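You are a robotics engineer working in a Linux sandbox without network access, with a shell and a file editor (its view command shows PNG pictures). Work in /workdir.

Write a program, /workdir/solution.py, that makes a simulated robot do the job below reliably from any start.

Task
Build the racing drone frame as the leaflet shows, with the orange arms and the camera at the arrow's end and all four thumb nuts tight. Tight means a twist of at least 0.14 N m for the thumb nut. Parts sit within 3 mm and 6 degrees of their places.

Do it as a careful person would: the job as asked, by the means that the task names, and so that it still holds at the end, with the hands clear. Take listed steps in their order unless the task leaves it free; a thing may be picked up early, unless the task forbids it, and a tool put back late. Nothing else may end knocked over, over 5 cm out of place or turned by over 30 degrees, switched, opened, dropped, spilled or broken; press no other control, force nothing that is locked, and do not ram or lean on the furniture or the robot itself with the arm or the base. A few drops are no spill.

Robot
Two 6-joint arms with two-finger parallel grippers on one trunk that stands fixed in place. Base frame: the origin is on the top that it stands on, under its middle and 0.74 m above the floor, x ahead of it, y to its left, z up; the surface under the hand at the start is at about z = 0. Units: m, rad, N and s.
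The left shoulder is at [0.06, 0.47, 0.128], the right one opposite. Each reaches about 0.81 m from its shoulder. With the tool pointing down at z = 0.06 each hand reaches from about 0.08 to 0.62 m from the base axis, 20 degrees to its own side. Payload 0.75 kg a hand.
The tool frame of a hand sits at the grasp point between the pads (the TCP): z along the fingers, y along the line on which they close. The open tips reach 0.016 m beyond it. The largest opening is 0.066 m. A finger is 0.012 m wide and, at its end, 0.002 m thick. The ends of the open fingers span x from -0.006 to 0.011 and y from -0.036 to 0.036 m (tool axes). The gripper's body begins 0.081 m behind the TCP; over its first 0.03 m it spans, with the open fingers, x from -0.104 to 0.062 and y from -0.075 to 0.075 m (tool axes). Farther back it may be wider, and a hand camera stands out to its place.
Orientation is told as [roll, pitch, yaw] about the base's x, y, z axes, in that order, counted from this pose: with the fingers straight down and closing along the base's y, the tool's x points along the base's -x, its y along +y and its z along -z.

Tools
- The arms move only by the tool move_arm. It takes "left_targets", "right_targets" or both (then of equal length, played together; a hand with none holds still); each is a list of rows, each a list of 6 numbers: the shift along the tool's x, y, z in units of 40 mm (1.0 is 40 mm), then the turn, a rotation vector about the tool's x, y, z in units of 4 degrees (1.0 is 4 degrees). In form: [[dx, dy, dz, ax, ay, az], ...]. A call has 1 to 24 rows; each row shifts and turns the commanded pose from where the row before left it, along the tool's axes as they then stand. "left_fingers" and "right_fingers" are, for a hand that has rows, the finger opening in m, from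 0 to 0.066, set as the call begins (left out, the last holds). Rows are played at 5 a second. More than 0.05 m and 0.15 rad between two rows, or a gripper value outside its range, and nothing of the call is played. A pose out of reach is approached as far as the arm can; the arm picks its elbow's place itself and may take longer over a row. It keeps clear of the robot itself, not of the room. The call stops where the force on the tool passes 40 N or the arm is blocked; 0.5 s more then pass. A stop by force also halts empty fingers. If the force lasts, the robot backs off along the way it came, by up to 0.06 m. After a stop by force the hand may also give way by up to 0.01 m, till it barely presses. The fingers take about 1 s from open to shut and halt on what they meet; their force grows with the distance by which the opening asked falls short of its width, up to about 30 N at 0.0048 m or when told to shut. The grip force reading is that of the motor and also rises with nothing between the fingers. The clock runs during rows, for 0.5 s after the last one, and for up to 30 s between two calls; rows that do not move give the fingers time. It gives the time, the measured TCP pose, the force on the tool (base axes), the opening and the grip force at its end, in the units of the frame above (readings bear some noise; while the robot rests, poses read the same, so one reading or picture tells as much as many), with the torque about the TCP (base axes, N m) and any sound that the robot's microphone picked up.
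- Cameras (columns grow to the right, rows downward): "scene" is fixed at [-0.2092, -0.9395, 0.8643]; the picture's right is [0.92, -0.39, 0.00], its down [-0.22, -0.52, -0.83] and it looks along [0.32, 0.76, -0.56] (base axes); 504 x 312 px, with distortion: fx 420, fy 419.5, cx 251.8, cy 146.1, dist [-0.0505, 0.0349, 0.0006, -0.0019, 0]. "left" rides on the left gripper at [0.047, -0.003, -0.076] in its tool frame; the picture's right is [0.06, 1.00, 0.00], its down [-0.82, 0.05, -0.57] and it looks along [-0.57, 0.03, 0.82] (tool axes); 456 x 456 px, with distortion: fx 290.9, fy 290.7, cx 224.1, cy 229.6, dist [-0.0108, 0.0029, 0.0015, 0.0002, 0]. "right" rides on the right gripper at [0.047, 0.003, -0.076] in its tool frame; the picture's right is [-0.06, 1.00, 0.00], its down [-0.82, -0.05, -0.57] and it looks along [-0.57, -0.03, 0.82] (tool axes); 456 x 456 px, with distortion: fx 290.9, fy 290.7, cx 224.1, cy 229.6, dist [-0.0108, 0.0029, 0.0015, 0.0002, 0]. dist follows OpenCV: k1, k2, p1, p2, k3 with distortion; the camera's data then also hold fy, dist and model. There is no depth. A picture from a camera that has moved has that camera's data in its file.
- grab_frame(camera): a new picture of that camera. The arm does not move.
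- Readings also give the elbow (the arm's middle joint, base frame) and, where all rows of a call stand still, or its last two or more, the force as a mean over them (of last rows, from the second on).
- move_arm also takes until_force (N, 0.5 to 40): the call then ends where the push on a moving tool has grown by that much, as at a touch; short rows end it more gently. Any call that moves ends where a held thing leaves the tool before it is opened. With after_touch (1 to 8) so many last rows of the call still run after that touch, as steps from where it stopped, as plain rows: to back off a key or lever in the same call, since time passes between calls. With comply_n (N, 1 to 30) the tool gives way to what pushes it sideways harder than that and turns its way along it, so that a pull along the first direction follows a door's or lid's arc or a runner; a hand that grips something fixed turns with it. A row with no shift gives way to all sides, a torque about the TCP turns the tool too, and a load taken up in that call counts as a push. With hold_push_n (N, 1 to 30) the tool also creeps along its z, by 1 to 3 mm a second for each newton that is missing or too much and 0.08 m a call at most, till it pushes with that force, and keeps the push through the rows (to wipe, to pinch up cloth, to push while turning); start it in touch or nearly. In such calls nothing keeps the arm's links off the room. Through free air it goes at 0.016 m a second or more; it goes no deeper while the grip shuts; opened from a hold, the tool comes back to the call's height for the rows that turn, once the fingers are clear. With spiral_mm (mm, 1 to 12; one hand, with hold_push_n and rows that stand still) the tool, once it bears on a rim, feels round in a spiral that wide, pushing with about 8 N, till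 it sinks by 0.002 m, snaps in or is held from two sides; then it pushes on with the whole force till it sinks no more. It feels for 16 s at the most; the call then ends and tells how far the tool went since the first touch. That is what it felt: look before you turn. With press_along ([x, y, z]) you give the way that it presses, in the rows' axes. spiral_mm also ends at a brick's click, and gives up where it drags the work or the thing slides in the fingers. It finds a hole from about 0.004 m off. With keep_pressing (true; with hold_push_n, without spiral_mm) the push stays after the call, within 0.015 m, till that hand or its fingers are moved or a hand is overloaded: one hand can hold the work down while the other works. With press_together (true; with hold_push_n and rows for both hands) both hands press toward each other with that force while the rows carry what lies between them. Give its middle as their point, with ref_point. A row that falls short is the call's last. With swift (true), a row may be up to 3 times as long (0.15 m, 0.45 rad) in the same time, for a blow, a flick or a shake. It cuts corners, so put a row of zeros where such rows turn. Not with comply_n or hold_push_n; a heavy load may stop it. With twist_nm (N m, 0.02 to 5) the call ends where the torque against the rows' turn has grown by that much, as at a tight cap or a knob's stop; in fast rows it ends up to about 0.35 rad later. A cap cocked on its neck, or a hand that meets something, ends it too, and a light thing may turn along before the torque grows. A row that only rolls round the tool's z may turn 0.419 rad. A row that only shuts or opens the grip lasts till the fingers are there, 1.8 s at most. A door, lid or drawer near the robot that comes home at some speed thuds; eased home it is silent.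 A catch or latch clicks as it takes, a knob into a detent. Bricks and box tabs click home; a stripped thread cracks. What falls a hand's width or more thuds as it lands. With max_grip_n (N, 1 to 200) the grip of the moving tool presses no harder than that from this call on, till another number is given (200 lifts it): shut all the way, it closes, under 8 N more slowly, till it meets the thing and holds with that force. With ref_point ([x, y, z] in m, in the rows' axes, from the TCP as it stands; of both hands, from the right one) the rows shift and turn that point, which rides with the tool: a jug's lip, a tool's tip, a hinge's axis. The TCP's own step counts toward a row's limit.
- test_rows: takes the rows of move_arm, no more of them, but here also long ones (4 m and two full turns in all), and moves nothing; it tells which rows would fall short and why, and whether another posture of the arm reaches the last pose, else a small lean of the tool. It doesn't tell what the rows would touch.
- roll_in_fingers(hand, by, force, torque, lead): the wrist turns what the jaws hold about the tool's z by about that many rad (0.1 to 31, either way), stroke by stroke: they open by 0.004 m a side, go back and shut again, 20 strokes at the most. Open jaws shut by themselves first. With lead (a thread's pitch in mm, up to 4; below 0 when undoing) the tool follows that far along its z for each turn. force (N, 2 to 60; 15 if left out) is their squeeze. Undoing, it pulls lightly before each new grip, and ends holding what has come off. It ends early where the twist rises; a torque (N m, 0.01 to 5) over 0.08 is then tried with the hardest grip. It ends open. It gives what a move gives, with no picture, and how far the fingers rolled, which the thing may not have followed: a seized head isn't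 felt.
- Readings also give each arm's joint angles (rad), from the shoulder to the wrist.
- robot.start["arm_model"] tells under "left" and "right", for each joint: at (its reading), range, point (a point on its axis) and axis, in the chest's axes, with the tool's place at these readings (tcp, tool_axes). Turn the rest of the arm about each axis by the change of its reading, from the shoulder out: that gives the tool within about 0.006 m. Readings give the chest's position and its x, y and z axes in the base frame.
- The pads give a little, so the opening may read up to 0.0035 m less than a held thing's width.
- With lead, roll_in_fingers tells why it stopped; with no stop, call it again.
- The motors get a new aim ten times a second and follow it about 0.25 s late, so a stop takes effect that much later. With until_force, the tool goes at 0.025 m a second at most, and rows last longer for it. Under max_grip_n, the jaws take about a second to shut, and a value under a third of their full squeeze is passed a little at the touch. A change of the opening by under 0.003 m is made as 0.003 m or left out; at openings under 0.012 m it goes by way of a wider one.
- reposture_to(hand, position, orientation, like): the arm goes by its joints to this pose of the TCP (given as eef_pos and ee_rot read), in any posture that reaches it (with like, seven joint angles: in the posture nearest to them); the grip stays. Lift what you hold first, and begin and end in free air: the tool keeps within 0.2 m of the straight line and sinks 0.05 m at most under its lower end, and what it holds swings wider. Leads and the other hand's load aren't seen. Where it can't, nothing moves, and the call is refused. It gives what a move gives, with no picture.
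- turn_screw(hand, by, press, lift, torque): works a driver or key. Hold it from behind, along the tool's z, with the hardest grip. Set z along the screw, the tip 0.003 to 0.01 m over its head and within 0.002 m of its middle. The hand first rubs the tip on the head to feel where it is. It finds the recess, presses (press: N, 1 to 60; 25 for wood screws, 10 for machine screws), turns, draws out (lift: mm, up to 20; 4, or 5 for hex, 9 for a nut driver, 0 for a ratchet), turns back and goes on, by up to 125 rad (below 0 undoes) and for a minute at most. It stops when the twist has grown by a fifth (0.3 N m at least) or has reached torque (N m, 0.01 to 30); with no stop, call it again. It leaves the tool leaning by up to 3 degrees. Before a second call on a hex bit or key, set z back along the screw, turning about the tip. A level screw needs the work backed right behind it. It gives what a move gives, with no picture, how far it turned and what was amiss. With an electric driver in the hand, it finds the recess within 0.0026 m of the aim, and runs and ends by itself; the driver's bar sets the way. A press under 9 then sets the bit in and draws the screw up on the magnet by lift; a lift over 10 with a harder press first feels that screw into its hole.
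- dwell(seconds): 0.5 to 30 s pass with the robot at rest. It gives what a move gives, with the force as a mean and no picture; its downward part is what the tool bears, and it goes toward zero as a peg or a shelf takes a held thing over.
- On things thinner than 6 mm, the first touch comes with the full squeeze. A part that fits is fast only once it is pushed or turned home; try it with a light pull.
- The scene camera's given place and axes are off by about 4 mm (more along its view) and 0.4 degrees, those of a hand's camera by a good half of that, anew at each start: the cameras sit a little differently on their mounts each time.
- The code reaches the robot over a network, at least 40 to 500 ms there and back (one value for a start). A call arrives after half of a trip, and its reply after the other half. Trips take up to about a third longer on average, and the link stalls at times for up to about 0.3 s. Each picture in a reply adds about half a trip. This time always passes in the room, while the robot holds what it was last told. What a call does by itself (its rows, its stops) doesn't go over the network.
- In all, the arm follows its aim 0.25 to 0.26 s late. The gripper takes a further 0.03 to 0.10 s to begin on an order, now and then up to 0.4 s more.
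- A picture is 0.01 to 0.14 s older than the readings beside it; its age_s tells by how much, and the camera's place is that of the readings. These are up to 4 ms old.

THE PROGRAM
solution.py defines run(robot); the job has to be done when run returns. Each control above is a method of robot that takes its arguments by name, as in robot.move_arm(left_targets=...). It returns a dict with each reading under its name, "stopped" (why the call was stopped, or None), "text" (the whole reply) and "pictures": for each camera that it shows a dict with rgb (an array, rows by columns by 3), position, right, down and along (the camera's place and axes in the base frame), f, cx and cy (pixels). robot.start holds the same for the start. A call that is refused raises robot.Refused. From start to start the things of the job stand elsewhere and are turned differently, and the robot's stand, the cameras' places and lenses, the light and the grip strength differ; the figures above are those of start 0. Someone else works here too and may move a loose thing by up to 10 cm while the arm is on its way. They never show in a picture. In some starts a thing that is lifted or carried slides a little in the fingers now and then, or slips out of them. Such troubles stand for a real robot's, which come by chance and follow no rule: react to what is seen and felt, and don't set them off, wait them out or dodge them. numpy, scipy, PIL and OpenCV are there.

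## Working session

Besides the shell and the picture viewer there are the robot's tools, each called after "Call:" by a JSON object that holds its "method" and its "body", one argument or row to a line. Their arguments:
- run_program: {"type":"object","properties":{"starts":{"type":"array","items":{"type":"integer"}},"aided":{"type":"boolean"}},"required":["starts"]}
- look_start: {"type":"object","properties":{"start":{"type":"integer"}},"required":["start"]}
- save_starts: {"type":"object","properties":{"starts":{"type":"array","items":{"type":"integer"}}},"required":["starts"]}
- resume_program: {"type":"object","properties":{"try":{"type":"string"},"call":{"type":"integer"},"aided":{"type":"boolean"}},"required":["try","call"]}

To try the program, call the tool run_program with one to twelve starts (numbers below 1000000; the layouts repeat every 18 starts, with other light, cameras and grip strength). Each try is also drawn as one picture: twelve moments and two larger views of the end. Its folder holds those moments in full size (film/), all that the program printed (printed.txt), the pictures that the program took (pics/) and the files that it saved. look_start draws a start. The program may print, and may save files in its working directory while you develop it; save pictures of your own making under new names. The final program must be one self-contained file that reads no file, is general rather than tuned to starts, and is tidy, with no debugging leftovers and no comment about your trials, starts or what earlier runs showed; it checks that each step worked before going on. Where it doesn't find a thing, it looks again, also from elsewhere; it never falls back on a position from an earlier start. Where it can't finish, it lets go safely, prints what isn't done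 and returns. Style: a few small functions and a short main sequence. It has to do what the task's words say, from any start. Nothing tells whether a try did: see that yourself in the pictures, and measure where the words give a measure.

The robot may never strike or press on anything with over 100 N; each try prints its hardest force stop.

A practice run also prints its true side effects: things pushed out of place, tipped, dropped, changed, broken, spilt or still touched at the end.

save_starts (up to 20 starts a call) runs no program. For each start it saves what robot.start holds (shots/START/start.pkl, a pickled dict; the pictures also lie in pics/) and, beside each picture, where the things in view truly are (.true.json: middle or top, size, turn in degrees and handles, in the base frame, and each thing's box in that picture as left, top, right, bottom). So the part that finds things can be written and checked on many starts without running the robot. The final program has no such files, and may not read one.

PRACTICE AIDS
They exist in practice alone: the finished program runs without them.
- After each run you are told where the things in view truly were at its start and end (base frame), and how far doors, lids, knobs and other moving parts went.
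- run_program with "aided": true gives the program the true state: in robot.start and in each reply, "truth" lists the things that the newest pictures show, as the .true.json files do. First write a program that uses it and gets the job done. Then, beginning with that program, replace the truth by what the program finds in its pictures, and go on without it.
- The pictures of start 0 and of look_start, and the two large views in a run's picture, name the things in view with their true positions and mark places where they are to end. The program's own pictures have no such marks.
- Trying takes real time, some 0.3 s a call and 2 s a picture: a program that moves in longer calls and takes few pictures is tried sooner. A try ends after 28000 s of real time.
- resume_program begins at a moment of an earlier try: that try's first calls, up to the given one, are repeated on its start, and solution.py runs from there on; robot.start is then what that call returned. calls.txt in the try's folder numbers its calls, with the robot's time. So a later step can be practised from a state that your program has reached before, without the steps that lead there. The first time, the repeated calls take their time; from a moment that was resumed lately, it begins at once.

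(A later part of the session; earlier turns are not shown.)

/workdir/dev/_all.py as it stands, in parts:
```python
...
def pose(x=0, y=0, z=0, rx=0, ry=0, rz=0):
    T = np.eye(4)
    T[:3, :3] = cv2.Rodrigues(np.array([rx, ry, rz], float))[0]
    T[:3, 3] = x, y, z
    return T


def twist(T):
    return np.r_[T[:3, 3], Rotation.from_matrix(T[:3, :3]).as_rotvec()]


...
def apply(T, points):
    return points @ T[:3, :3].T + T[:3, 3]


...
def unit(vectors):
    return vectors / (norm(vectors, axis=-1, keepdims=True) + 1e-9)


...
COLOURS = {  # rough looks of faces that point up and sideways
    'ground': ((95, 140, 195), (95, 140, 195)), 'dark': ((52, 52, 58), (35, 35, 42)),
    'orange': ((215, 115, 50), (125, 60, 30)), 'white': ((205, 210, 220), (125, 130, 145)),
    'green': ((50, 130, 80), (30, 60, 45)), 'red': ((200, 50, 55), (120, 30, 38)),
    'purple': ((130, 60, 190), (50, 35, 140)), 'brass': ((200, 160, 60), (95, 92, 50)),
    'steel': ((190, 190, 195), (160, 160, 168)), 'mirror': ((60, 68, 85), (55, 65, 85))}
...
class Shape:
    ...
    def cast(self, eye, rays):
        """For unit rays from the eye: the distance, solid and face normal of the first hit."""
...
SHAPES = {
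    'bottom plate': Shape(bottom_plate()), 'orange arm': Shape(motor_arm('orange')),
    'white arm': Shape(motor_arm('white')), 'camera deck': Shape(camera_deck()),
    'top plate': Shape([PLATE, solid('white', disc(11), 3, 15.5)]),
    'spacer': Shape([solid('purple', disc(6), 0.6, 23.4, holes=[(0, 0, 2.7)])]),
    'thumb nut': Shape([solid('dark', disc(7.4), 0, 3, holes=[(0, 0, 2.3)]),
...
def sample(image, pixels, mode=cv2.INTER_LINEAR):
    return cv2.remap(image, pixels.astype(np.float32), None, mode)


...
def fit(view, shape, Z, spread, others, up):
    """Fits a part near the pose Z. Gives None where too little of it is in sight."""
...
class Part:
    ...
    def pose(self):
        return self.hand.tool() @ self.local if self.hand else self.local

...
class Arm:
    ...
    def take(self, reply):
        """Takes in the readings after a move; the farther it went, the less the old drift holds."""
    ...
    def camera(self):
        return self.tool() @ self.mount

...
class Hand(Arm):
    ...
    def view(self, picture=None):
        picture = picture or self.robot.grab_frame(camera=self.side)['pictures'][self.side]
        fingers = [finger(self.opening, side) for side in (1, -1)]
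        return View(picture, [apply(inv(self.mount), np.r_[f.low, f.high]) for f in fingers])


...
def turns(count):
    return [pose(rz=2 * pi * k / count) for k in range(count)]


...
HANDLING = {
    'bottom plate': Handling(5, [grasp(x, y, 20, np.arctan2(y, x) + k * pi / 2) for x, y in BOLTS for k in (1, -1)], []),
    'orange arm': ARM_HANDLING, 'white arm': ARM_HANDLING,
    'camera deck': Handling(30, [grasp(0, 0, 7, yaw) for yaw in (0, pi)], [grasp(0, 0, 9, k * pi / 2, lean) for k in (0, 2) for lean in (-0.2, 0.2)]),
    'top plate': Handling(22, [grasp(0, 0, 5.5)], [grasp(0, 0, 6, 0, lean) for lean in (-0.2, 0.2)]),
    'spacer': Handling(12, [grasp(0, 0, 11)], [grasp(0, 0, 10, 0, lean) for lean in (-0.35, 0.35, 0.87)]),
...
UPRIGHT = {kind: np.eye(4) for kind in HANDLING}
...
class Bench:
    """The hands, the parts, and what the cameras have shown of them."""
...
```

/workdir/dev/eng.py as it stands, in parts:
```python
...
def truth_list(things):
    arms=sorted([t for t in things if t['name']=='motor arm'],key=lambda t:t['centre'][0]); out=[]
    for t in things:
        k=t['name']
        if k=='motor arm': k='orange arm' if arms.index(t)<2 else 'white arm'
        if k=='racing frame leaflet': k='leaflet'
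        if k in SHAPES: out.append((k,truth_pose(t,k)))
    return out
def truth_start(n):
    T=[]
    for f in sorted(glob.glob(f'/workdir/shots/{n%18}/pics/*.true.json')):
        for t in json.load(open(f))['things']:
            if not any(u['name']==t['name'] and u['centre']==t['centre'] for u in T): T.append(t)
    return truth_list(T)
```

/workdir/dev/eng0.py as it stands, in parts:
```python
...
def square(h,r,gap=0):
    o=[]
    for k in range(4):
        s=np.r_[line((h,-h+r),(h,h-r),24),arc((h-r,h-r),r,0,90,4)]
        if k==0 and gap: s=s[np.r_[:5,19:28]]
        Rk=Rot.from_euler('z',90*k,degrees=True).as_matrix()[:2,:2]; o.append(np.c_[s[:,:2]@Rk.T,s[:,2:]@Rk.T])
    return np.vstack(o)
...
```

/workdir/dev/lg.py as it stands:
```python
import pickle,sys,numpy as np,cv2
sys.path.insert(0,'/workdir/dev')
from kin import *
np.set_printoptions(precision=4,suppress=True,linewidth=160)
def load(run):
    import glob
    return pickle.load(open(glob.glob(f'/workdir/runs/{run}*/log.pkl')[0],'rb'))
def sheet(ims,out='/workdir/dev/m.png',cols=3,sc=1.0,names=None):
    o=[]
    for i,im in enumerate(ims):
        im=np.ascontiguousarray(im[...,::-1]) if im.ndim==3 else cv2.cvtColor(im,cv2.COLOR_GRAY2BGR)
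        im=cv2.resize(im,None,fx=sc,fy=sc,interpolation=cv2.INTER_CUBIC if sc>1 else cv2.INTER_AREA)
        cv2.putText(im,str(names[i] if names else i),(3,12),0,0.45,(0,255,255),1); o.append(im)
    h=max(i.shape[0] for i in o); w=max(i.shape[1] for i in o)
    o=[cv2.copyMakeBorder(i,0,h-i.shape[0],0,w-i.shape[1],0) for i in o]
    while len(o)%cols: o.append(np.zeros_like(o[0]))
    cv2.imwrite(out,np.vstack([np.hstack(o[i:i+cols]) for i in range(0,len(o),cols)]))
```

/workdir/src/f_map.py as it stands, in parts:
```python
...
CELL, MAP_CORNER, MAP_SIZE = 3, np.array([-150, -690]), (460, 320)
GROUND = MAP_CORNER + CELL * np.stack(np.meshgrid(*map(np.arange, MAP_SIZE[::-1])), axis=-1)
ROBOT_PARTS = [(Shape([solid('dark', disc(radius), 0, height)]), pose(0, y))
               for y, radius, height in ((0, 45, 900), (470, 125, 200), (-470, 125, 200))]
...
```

View /workdir/dev/m.png

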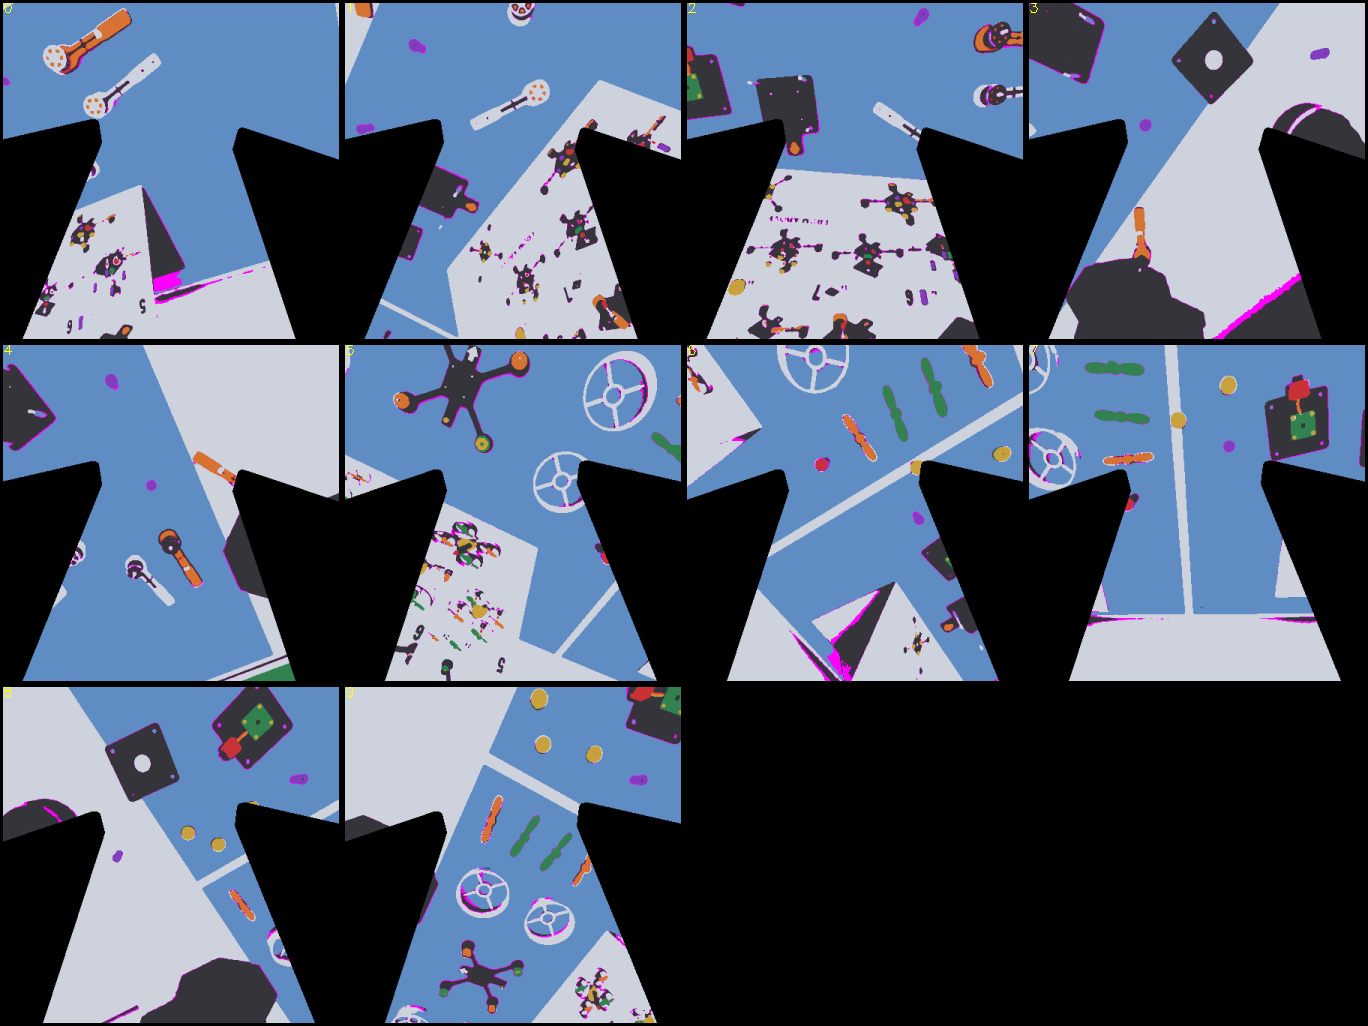

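```bash
cd /workdir; cat > src/f_spot.py <<'E'


# ---------------------------------------------------------------------------------- finding parts

def colour_masks(view):
    """Which pixels show which colour, judged against the blue mat."""
    def hsv(image):
        return cv2.split(cv2.cvtColor(np.clip(image, 0, None).astype(np.float32), cv2.COLOR_RGB2HSV))
    hue, saturation, value = hsv(view.rgb)
    mat = (abs(hue - 212) < 18) & (saturation > 0.33) & (value > 90)
    if mat.mean() > 0.04:
        hue, saturation, value = hsv(view.rgb * COLOURS['ground'][0] / np.median(view.rgb[mat], axis=0))

    def tinted(low, high, least=0.3):
        return ((hue - low) % 360 < high - low) & (saturation > least) & (value > 45)
    masks = {'ground': tinted(195, 226) & (value > 105), 'white': (saturation < 0.3) & (value > 135),
             'dark': (value < 75) | ((value < 125) & (saturation < 0.36)), 'orange': tinted(5, 34),
             'brass': tinted(34, 100, 0.12), 'green': tinted(100, 185, 0.12), 'purple': tinted(232, 300), 'red': tinted(335, 372)}
    masks['steel'] = masks['white'] | masks['dark'] | masks['orange']
    return {name: (mask * view.free).astype(np.uint8) for name, mask in masks.items()}


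def probes(shape, rest):
    """Sixteen points per colour on a resting part as seen from above, and a ring on the table around it."""
    half = np.abs(shape.corners).max() + 15
    grid = np.mgrid[-half:half:150j, -half:half:150j, :1].reshape(3, -1).T
    step, eye = half / 75, np.array([0, 0, 9000])
    rays = unit(grid - eye)
    depth, index, _ = shape.cast(apply(inv(rest), eye), rays @ rest[:3, :3])
    names = np.array([s.colour for s in shape.solids] + ['ground'])[index]
    points, groups = eye + np.minimum(depth, eye[2])[:, None] * rays, {}
    for name in np.unique(names):
        region = (names == name).astype(np.uint8)
        inside = step * cv2.distanceTransform(region.reshape(150, 150), cv2.DIST_L2, 3).ravel()
        chosen = np.flatnonzero(abs(inside - 10) < step if name == 'ground' else inside > min(0.5 * inside.max(), 4))
        if region.sum() * step ** 2 > min(100, half):
            groups[name] = points[np.random.default_rng(0).choice(chosen, 16, replace=len(chosen) < 16)]
    return groups


def resemblance(view, masks, camera, groups, places):
    """For each place on the table: how well the picture shows the probes' colours there (0 to 1)."""
    centres, score = apply(inv(camera), places).astype(np.float32), 1
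    for name, points in groups.items():
        pixels = view.pixels(centres[:, None] + (points @ camera[:3, :3]).astype(np.float32))
        share = sample(masks[name], pixels, cv2.INTER_NEAREST).mean(1)
        if name == 'ground':
            white = sample(masks['white'], pixels, cv2.INTER_NEAREST).mean(1)
            share = np.minimum(1.25 * (share + white * np.where(places[:, 0] < WHITE_STRIP, 1, share)), 1)
        score = score * share
    return score ** (1 / len(groups))


def sightings(view, masks, camera, shape, rest, count):
    """Likely poses of a resting part in a picture as (score, pose), tried at `count` turns."""
    groups, found = probes(shape, rest), []
    key = min(groups.keys() - {'ground', 'steel'}, key=lambda name: masks[name].sum())
    table = np.dstack([GROUND, np.zeros(MAP_SIZE)])
    near = table[norm(GROUND - camera[:2, 3], axis=2) < 1.3 * camera[2, 3]]
    for turn in turns(count):
        turned = {name: apply(turn, points) for name, points in groups.items()}
        column, row = np.clip(view.pixels(apply(inv(camera), near + turned[key][0])), 0, len(view.free) - 1).astype(int).T
        places = near[masks[key][row, column] > 0][:30000]
        if len(places):
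            scores = resemblance(view, masks, camera, turned, places)
            found += [(scores[i], pose(*places[i]) @ turn @ rest) for i in np.argsort(-scores)[:60] if scores[i] > 0.5]
    distinct = []
    for score, T in sorted(found, key=lambda item: -item[0]):
        if all(norm((T - other)[:2, 3]) > 16 + np.ptp(shape.corners[:, 1]) / 3 for _, other in distinct):
            distinct.append((score, T))
    return distinct
E
sed -i 's/^ROBOT_PARTS = /WHITE_STRIP = 260  # up to this x the table may be white, beyond it lies the mat\nROBOT_PARTS = /' src/f_map.py
cat > dev/t8.py <<'E'
from eng import *
class R: pass
SP=np.diag(np.square([2.5,2.5,3,.015,.015,.07]))
res={}
for run in sys.argv[1:]:
  st,L=load(run); r=R(); r.start=st; b=Bench(r); H={h.side:h for h in b.hands}; T={}
  for name,k,rep in L:
    for t in rep.get('truth',[]): T.setdefault((t['name'],tuple(t['centre'])),t)
  T=truth_list(list(T.values())) if T else truth_start(int(run[-3:])); T=[t for t in T if t[0]!='leaflet']; best=[(0,0)]*len(T); t0=time.time(); fp=[]
  for name,k,rep in L:
    if name=='move_arm':
        for h in b.hands: h.take(rep)
    else:
        h=H[k['camera']]; v=h.view(rep['pictures'][h.side]); m=colour_masks(v); C=h.camera()
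        for kind in HANDLING:
            for sc,X in sightings(v,m,C,SHAPES[kind],UPRIGHT[kind],1 if kind in('spacer','thumb nut') else 48):
                f=fit(v,SHAPES[kind],inv(C)@X,SP,[],C[2,:3]); mt=f.match if f else 0
                ok=[i for i,(k2,Y) in enumerate(T) if k2==kind and norm((X-Y)[:2,3])<35 and (kind in('spacer','thumb nut','top plate') or abs(twist(inv(X)@Y)[5])<0.3)]
                if ok: best[ok[0]]=max(best[ok[0]],(sc,mt),key=lambda a:a[0]*a[1])
                elif sc*mt>0.3: fp.append(f'{kind[:8]} {sc:.2f}/{mt:.2f} {X[:2,3].round().astype(int)}')
  print(run,len(T),f'{time.time()-t0:.0f}s','weak',[f'{k[:8]} {s:.2f}/{m:.2f} {Y[:2,3].round().astype(int)}' for (k,Y),(s,m) in zip(T,best) if s*m<0.68],'FP',fp)
E
cd dev; python t8.py 009_start10{0,1,2,3} & python t8.py 009_start10{4,5,6,7,8}; wait
```

```text
009_start100 15 89s weak [] FP ['white ar 0.87/0.47 [381 381]', 'white ar 0.69/0.91 [249 327]', 'white ar 0.74/0.89 [249 333]', 'white ar 0.53/0.59 [408 450]', 'thumb nu 0.90/0.78 [ 411 -525]', 'thumb nu 0.66/0.63 [ 300 -639]', 'top plat 0.82/0.67 [405 117]', 'camera d 0.58/0.97 [441 -72]']
009_start101 15 74s weak ['top plat 0.90/0.36 [201 101]'] FP ['white ar 0.82/0.39 [267 318]', 'white ar 0.80/0.44 [423 444]', 'white ar 0.72/0.95 [276 396]', 'white ar 0.63/0.89 [264 402]', 'orange a 0.86/0.50 [180 315]', 'white ar 0.68/0.50 [267 402]', 'white ar 0.63/0.82 [201 294]', 'thumb nu 0.87/0.77 [ 408 -534]', 'thumb nu 0.56/0.88 [ 294 -525]', 'bottom p 0.93/0.96 [393 135]', 'white ar 0.85/0.36 [603 -30]', 'top plat 0.73/0.51 [570 -39]', 'spacer 0.90/0.55 [420  30]', 'top plat 0.96/0.83 [309 -81]', 'camera d 0.89/0.98 [306 -99]', 'thumb nu 0.96/0.96 [ 408 -144]']
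009_start102 15 90s weak ['orange a 0.79/0.72 [151 259]'] FP ['white ar 0.89/0.42 [342 294]', 'white ar 0.87/0.42 [426 375]', 'white ar 0.73/0.77 [234 366]', 'white ar 0.81/0.40 [246 285]', 'white ar 0.76/0.82 [240 366]', 'thumb nu 0.87/0.82 [ 378 -636]', 'white ar 0.87/0.34 [480 -96]', 'top plat 1.00/0.81 [ 321 -102]', 'white ar 0.79/0.40 [ 519 -489]']
009_start103 15 90s weak [] FP ['white ar 0.84/0.39 [315 387]', 'white ar 0.77/0.44 [243 378]', 'white ar 0.88/0.52 [405 324]', 'white ar 0.67/0.45 [324 438]', 'camera d 0.67/0.96 [345 -24]', 'white ar 0.76/0.73 [258 438]', 'white ar 0.88/0.37 [ 492 -441]', 'white ar 0.75/0.42 [ 489 -525]', 'thumb nu 1.00/0.82 [ 366 -522]', 'white ar 0.90/0.34 [534 -33]', 'top plat 0.98/0.78 [321 -30]', 'white ar 0.83/0.38 [ 486 -483]']
009_start104 15 90s weak [] FP ['white ar 0.86/0.86 [438 261]', 'white ar 0.88/0.35 [561  -9]', 'white ar 0.87/0.38 [348 162]', 'white ar 0.84/0.51 [441 327]', 'white ar 0.65/0.48 [258 174]', 'white ar 0.54/0.97 [246 255]', 'orange a 0.72/0.45 [258 189]', 'white ar 0.83/0.41 [342 168]', 'white ar 0.70/0.50 [249 180]', 'white ar 0.70/0.95 [237 255]', 'white ar 0.92/0.36 [ 99 294]', 'white ar 0.81/0.47 [258 183]', 'white ar 0.68/0.92 [240 267]', 'thumb nu 0.87/0.65 [ 375 -618]', 'bottom p 0.85/0.77 [357  18]', 'top plat 0.71/0.48 [498 -24]', 'top plat 0.60/0.85 [186  60]']
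009_start105 15 83s weak [] FP ['white ar 0.87/0.47 [399 195]', 'white ar 0.83/0.46 [459 318]', 'white ar 0.87/0.42 [291 195]', 'white ar 0.85/0.50 [399 201]', 'white ar 0.68/0.90 [321 267]', 'orange a 0.93/0.35 [168 240]', 'white ar 0.67/0.46 [294 198]', 'white ar 0.63/0.89 [318 267]', 'thumb nu 0.66/0.49 [ 408 -603]', 'white ar 1.00/0.34 [  72 -276]', 'white ar 0.95/0.32 [ 156 -150]', 'camera d 0.89/0.95 [ 372 -105]', 'spacer 1.00/0.97 [ 357 -207]']
009_start106 15 89s weak [] FP ['white ar 0.92/0.42 [396 189]', 'white ar 0.74/0.44 [480 258]', 'white ar 0.69/0.45 [306 195]', 'white ar 0.54/0.95 [333 276]', 'white ar 0.80/0.50 [399 189]', 'white ar 0.78/0.43 [309 198]', 'white ar 0.76/0.44 [480 249]', 'white ar 0.71/0.94 [333 267]', 'white ar 0.93/0.34 [141   9]', 'white ar 0.92/0.39 [174 186]', 'thumb nu 0.71/0.68 [ 426 -672]']
009_start107 15 83s weak [] FP ['white ar 0.82/0.47 [360 240]', 'white ar 0.76/0.46 [489 330]', 'white ar 0.69/0.96 [294 270]', 'top plat 0.53/0.79 [474 123]', 'white ar 0.85/0.48 [363 252]', 'white ar 0.83/0.44 [264 198]', 'white ar 0.73/0.93 [288 270]', 'top plat 0.67/0.45 [591  69]', 'white ar 0.85/0.48 [201 285]', 'white ar 0.84/0.49 [273 201]', 'top plat 0.70/0.43 [ 588 -162]', 'thumb nu 0.71/0.60 [ 414 -615]', 'bottom p 0.73/0.45 [462 102]', 'top plat 0.67/0.46 [ 390 -489]']
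009_start108 15 30s weak ['top plat 1.00/0.31 [176  32]', 'thumb nu 0.00/0.00 [ 329 -207]'] FP ['white ar 0.85/0.37 [540 162]', 'white ar 0.87/0.44 [396 369]', 'white ar 0.84/0.48 [279 261]', 'white ar 0.83/0.37 [528 162]', 'white ar 0.82/0.42 [330 270]', 'white ar 0.71/0.98 [285 339]', 'white ar 0.85/0.43 [330 273]', 'white ar 0.70/0.95 [279 339]', 'white ar 0.91/0.37 [237 609]', 'spacer 0.54/0.58 [ 474 -372]', 'thumb nu 0.71/0.65 [ 420 -618]']
```

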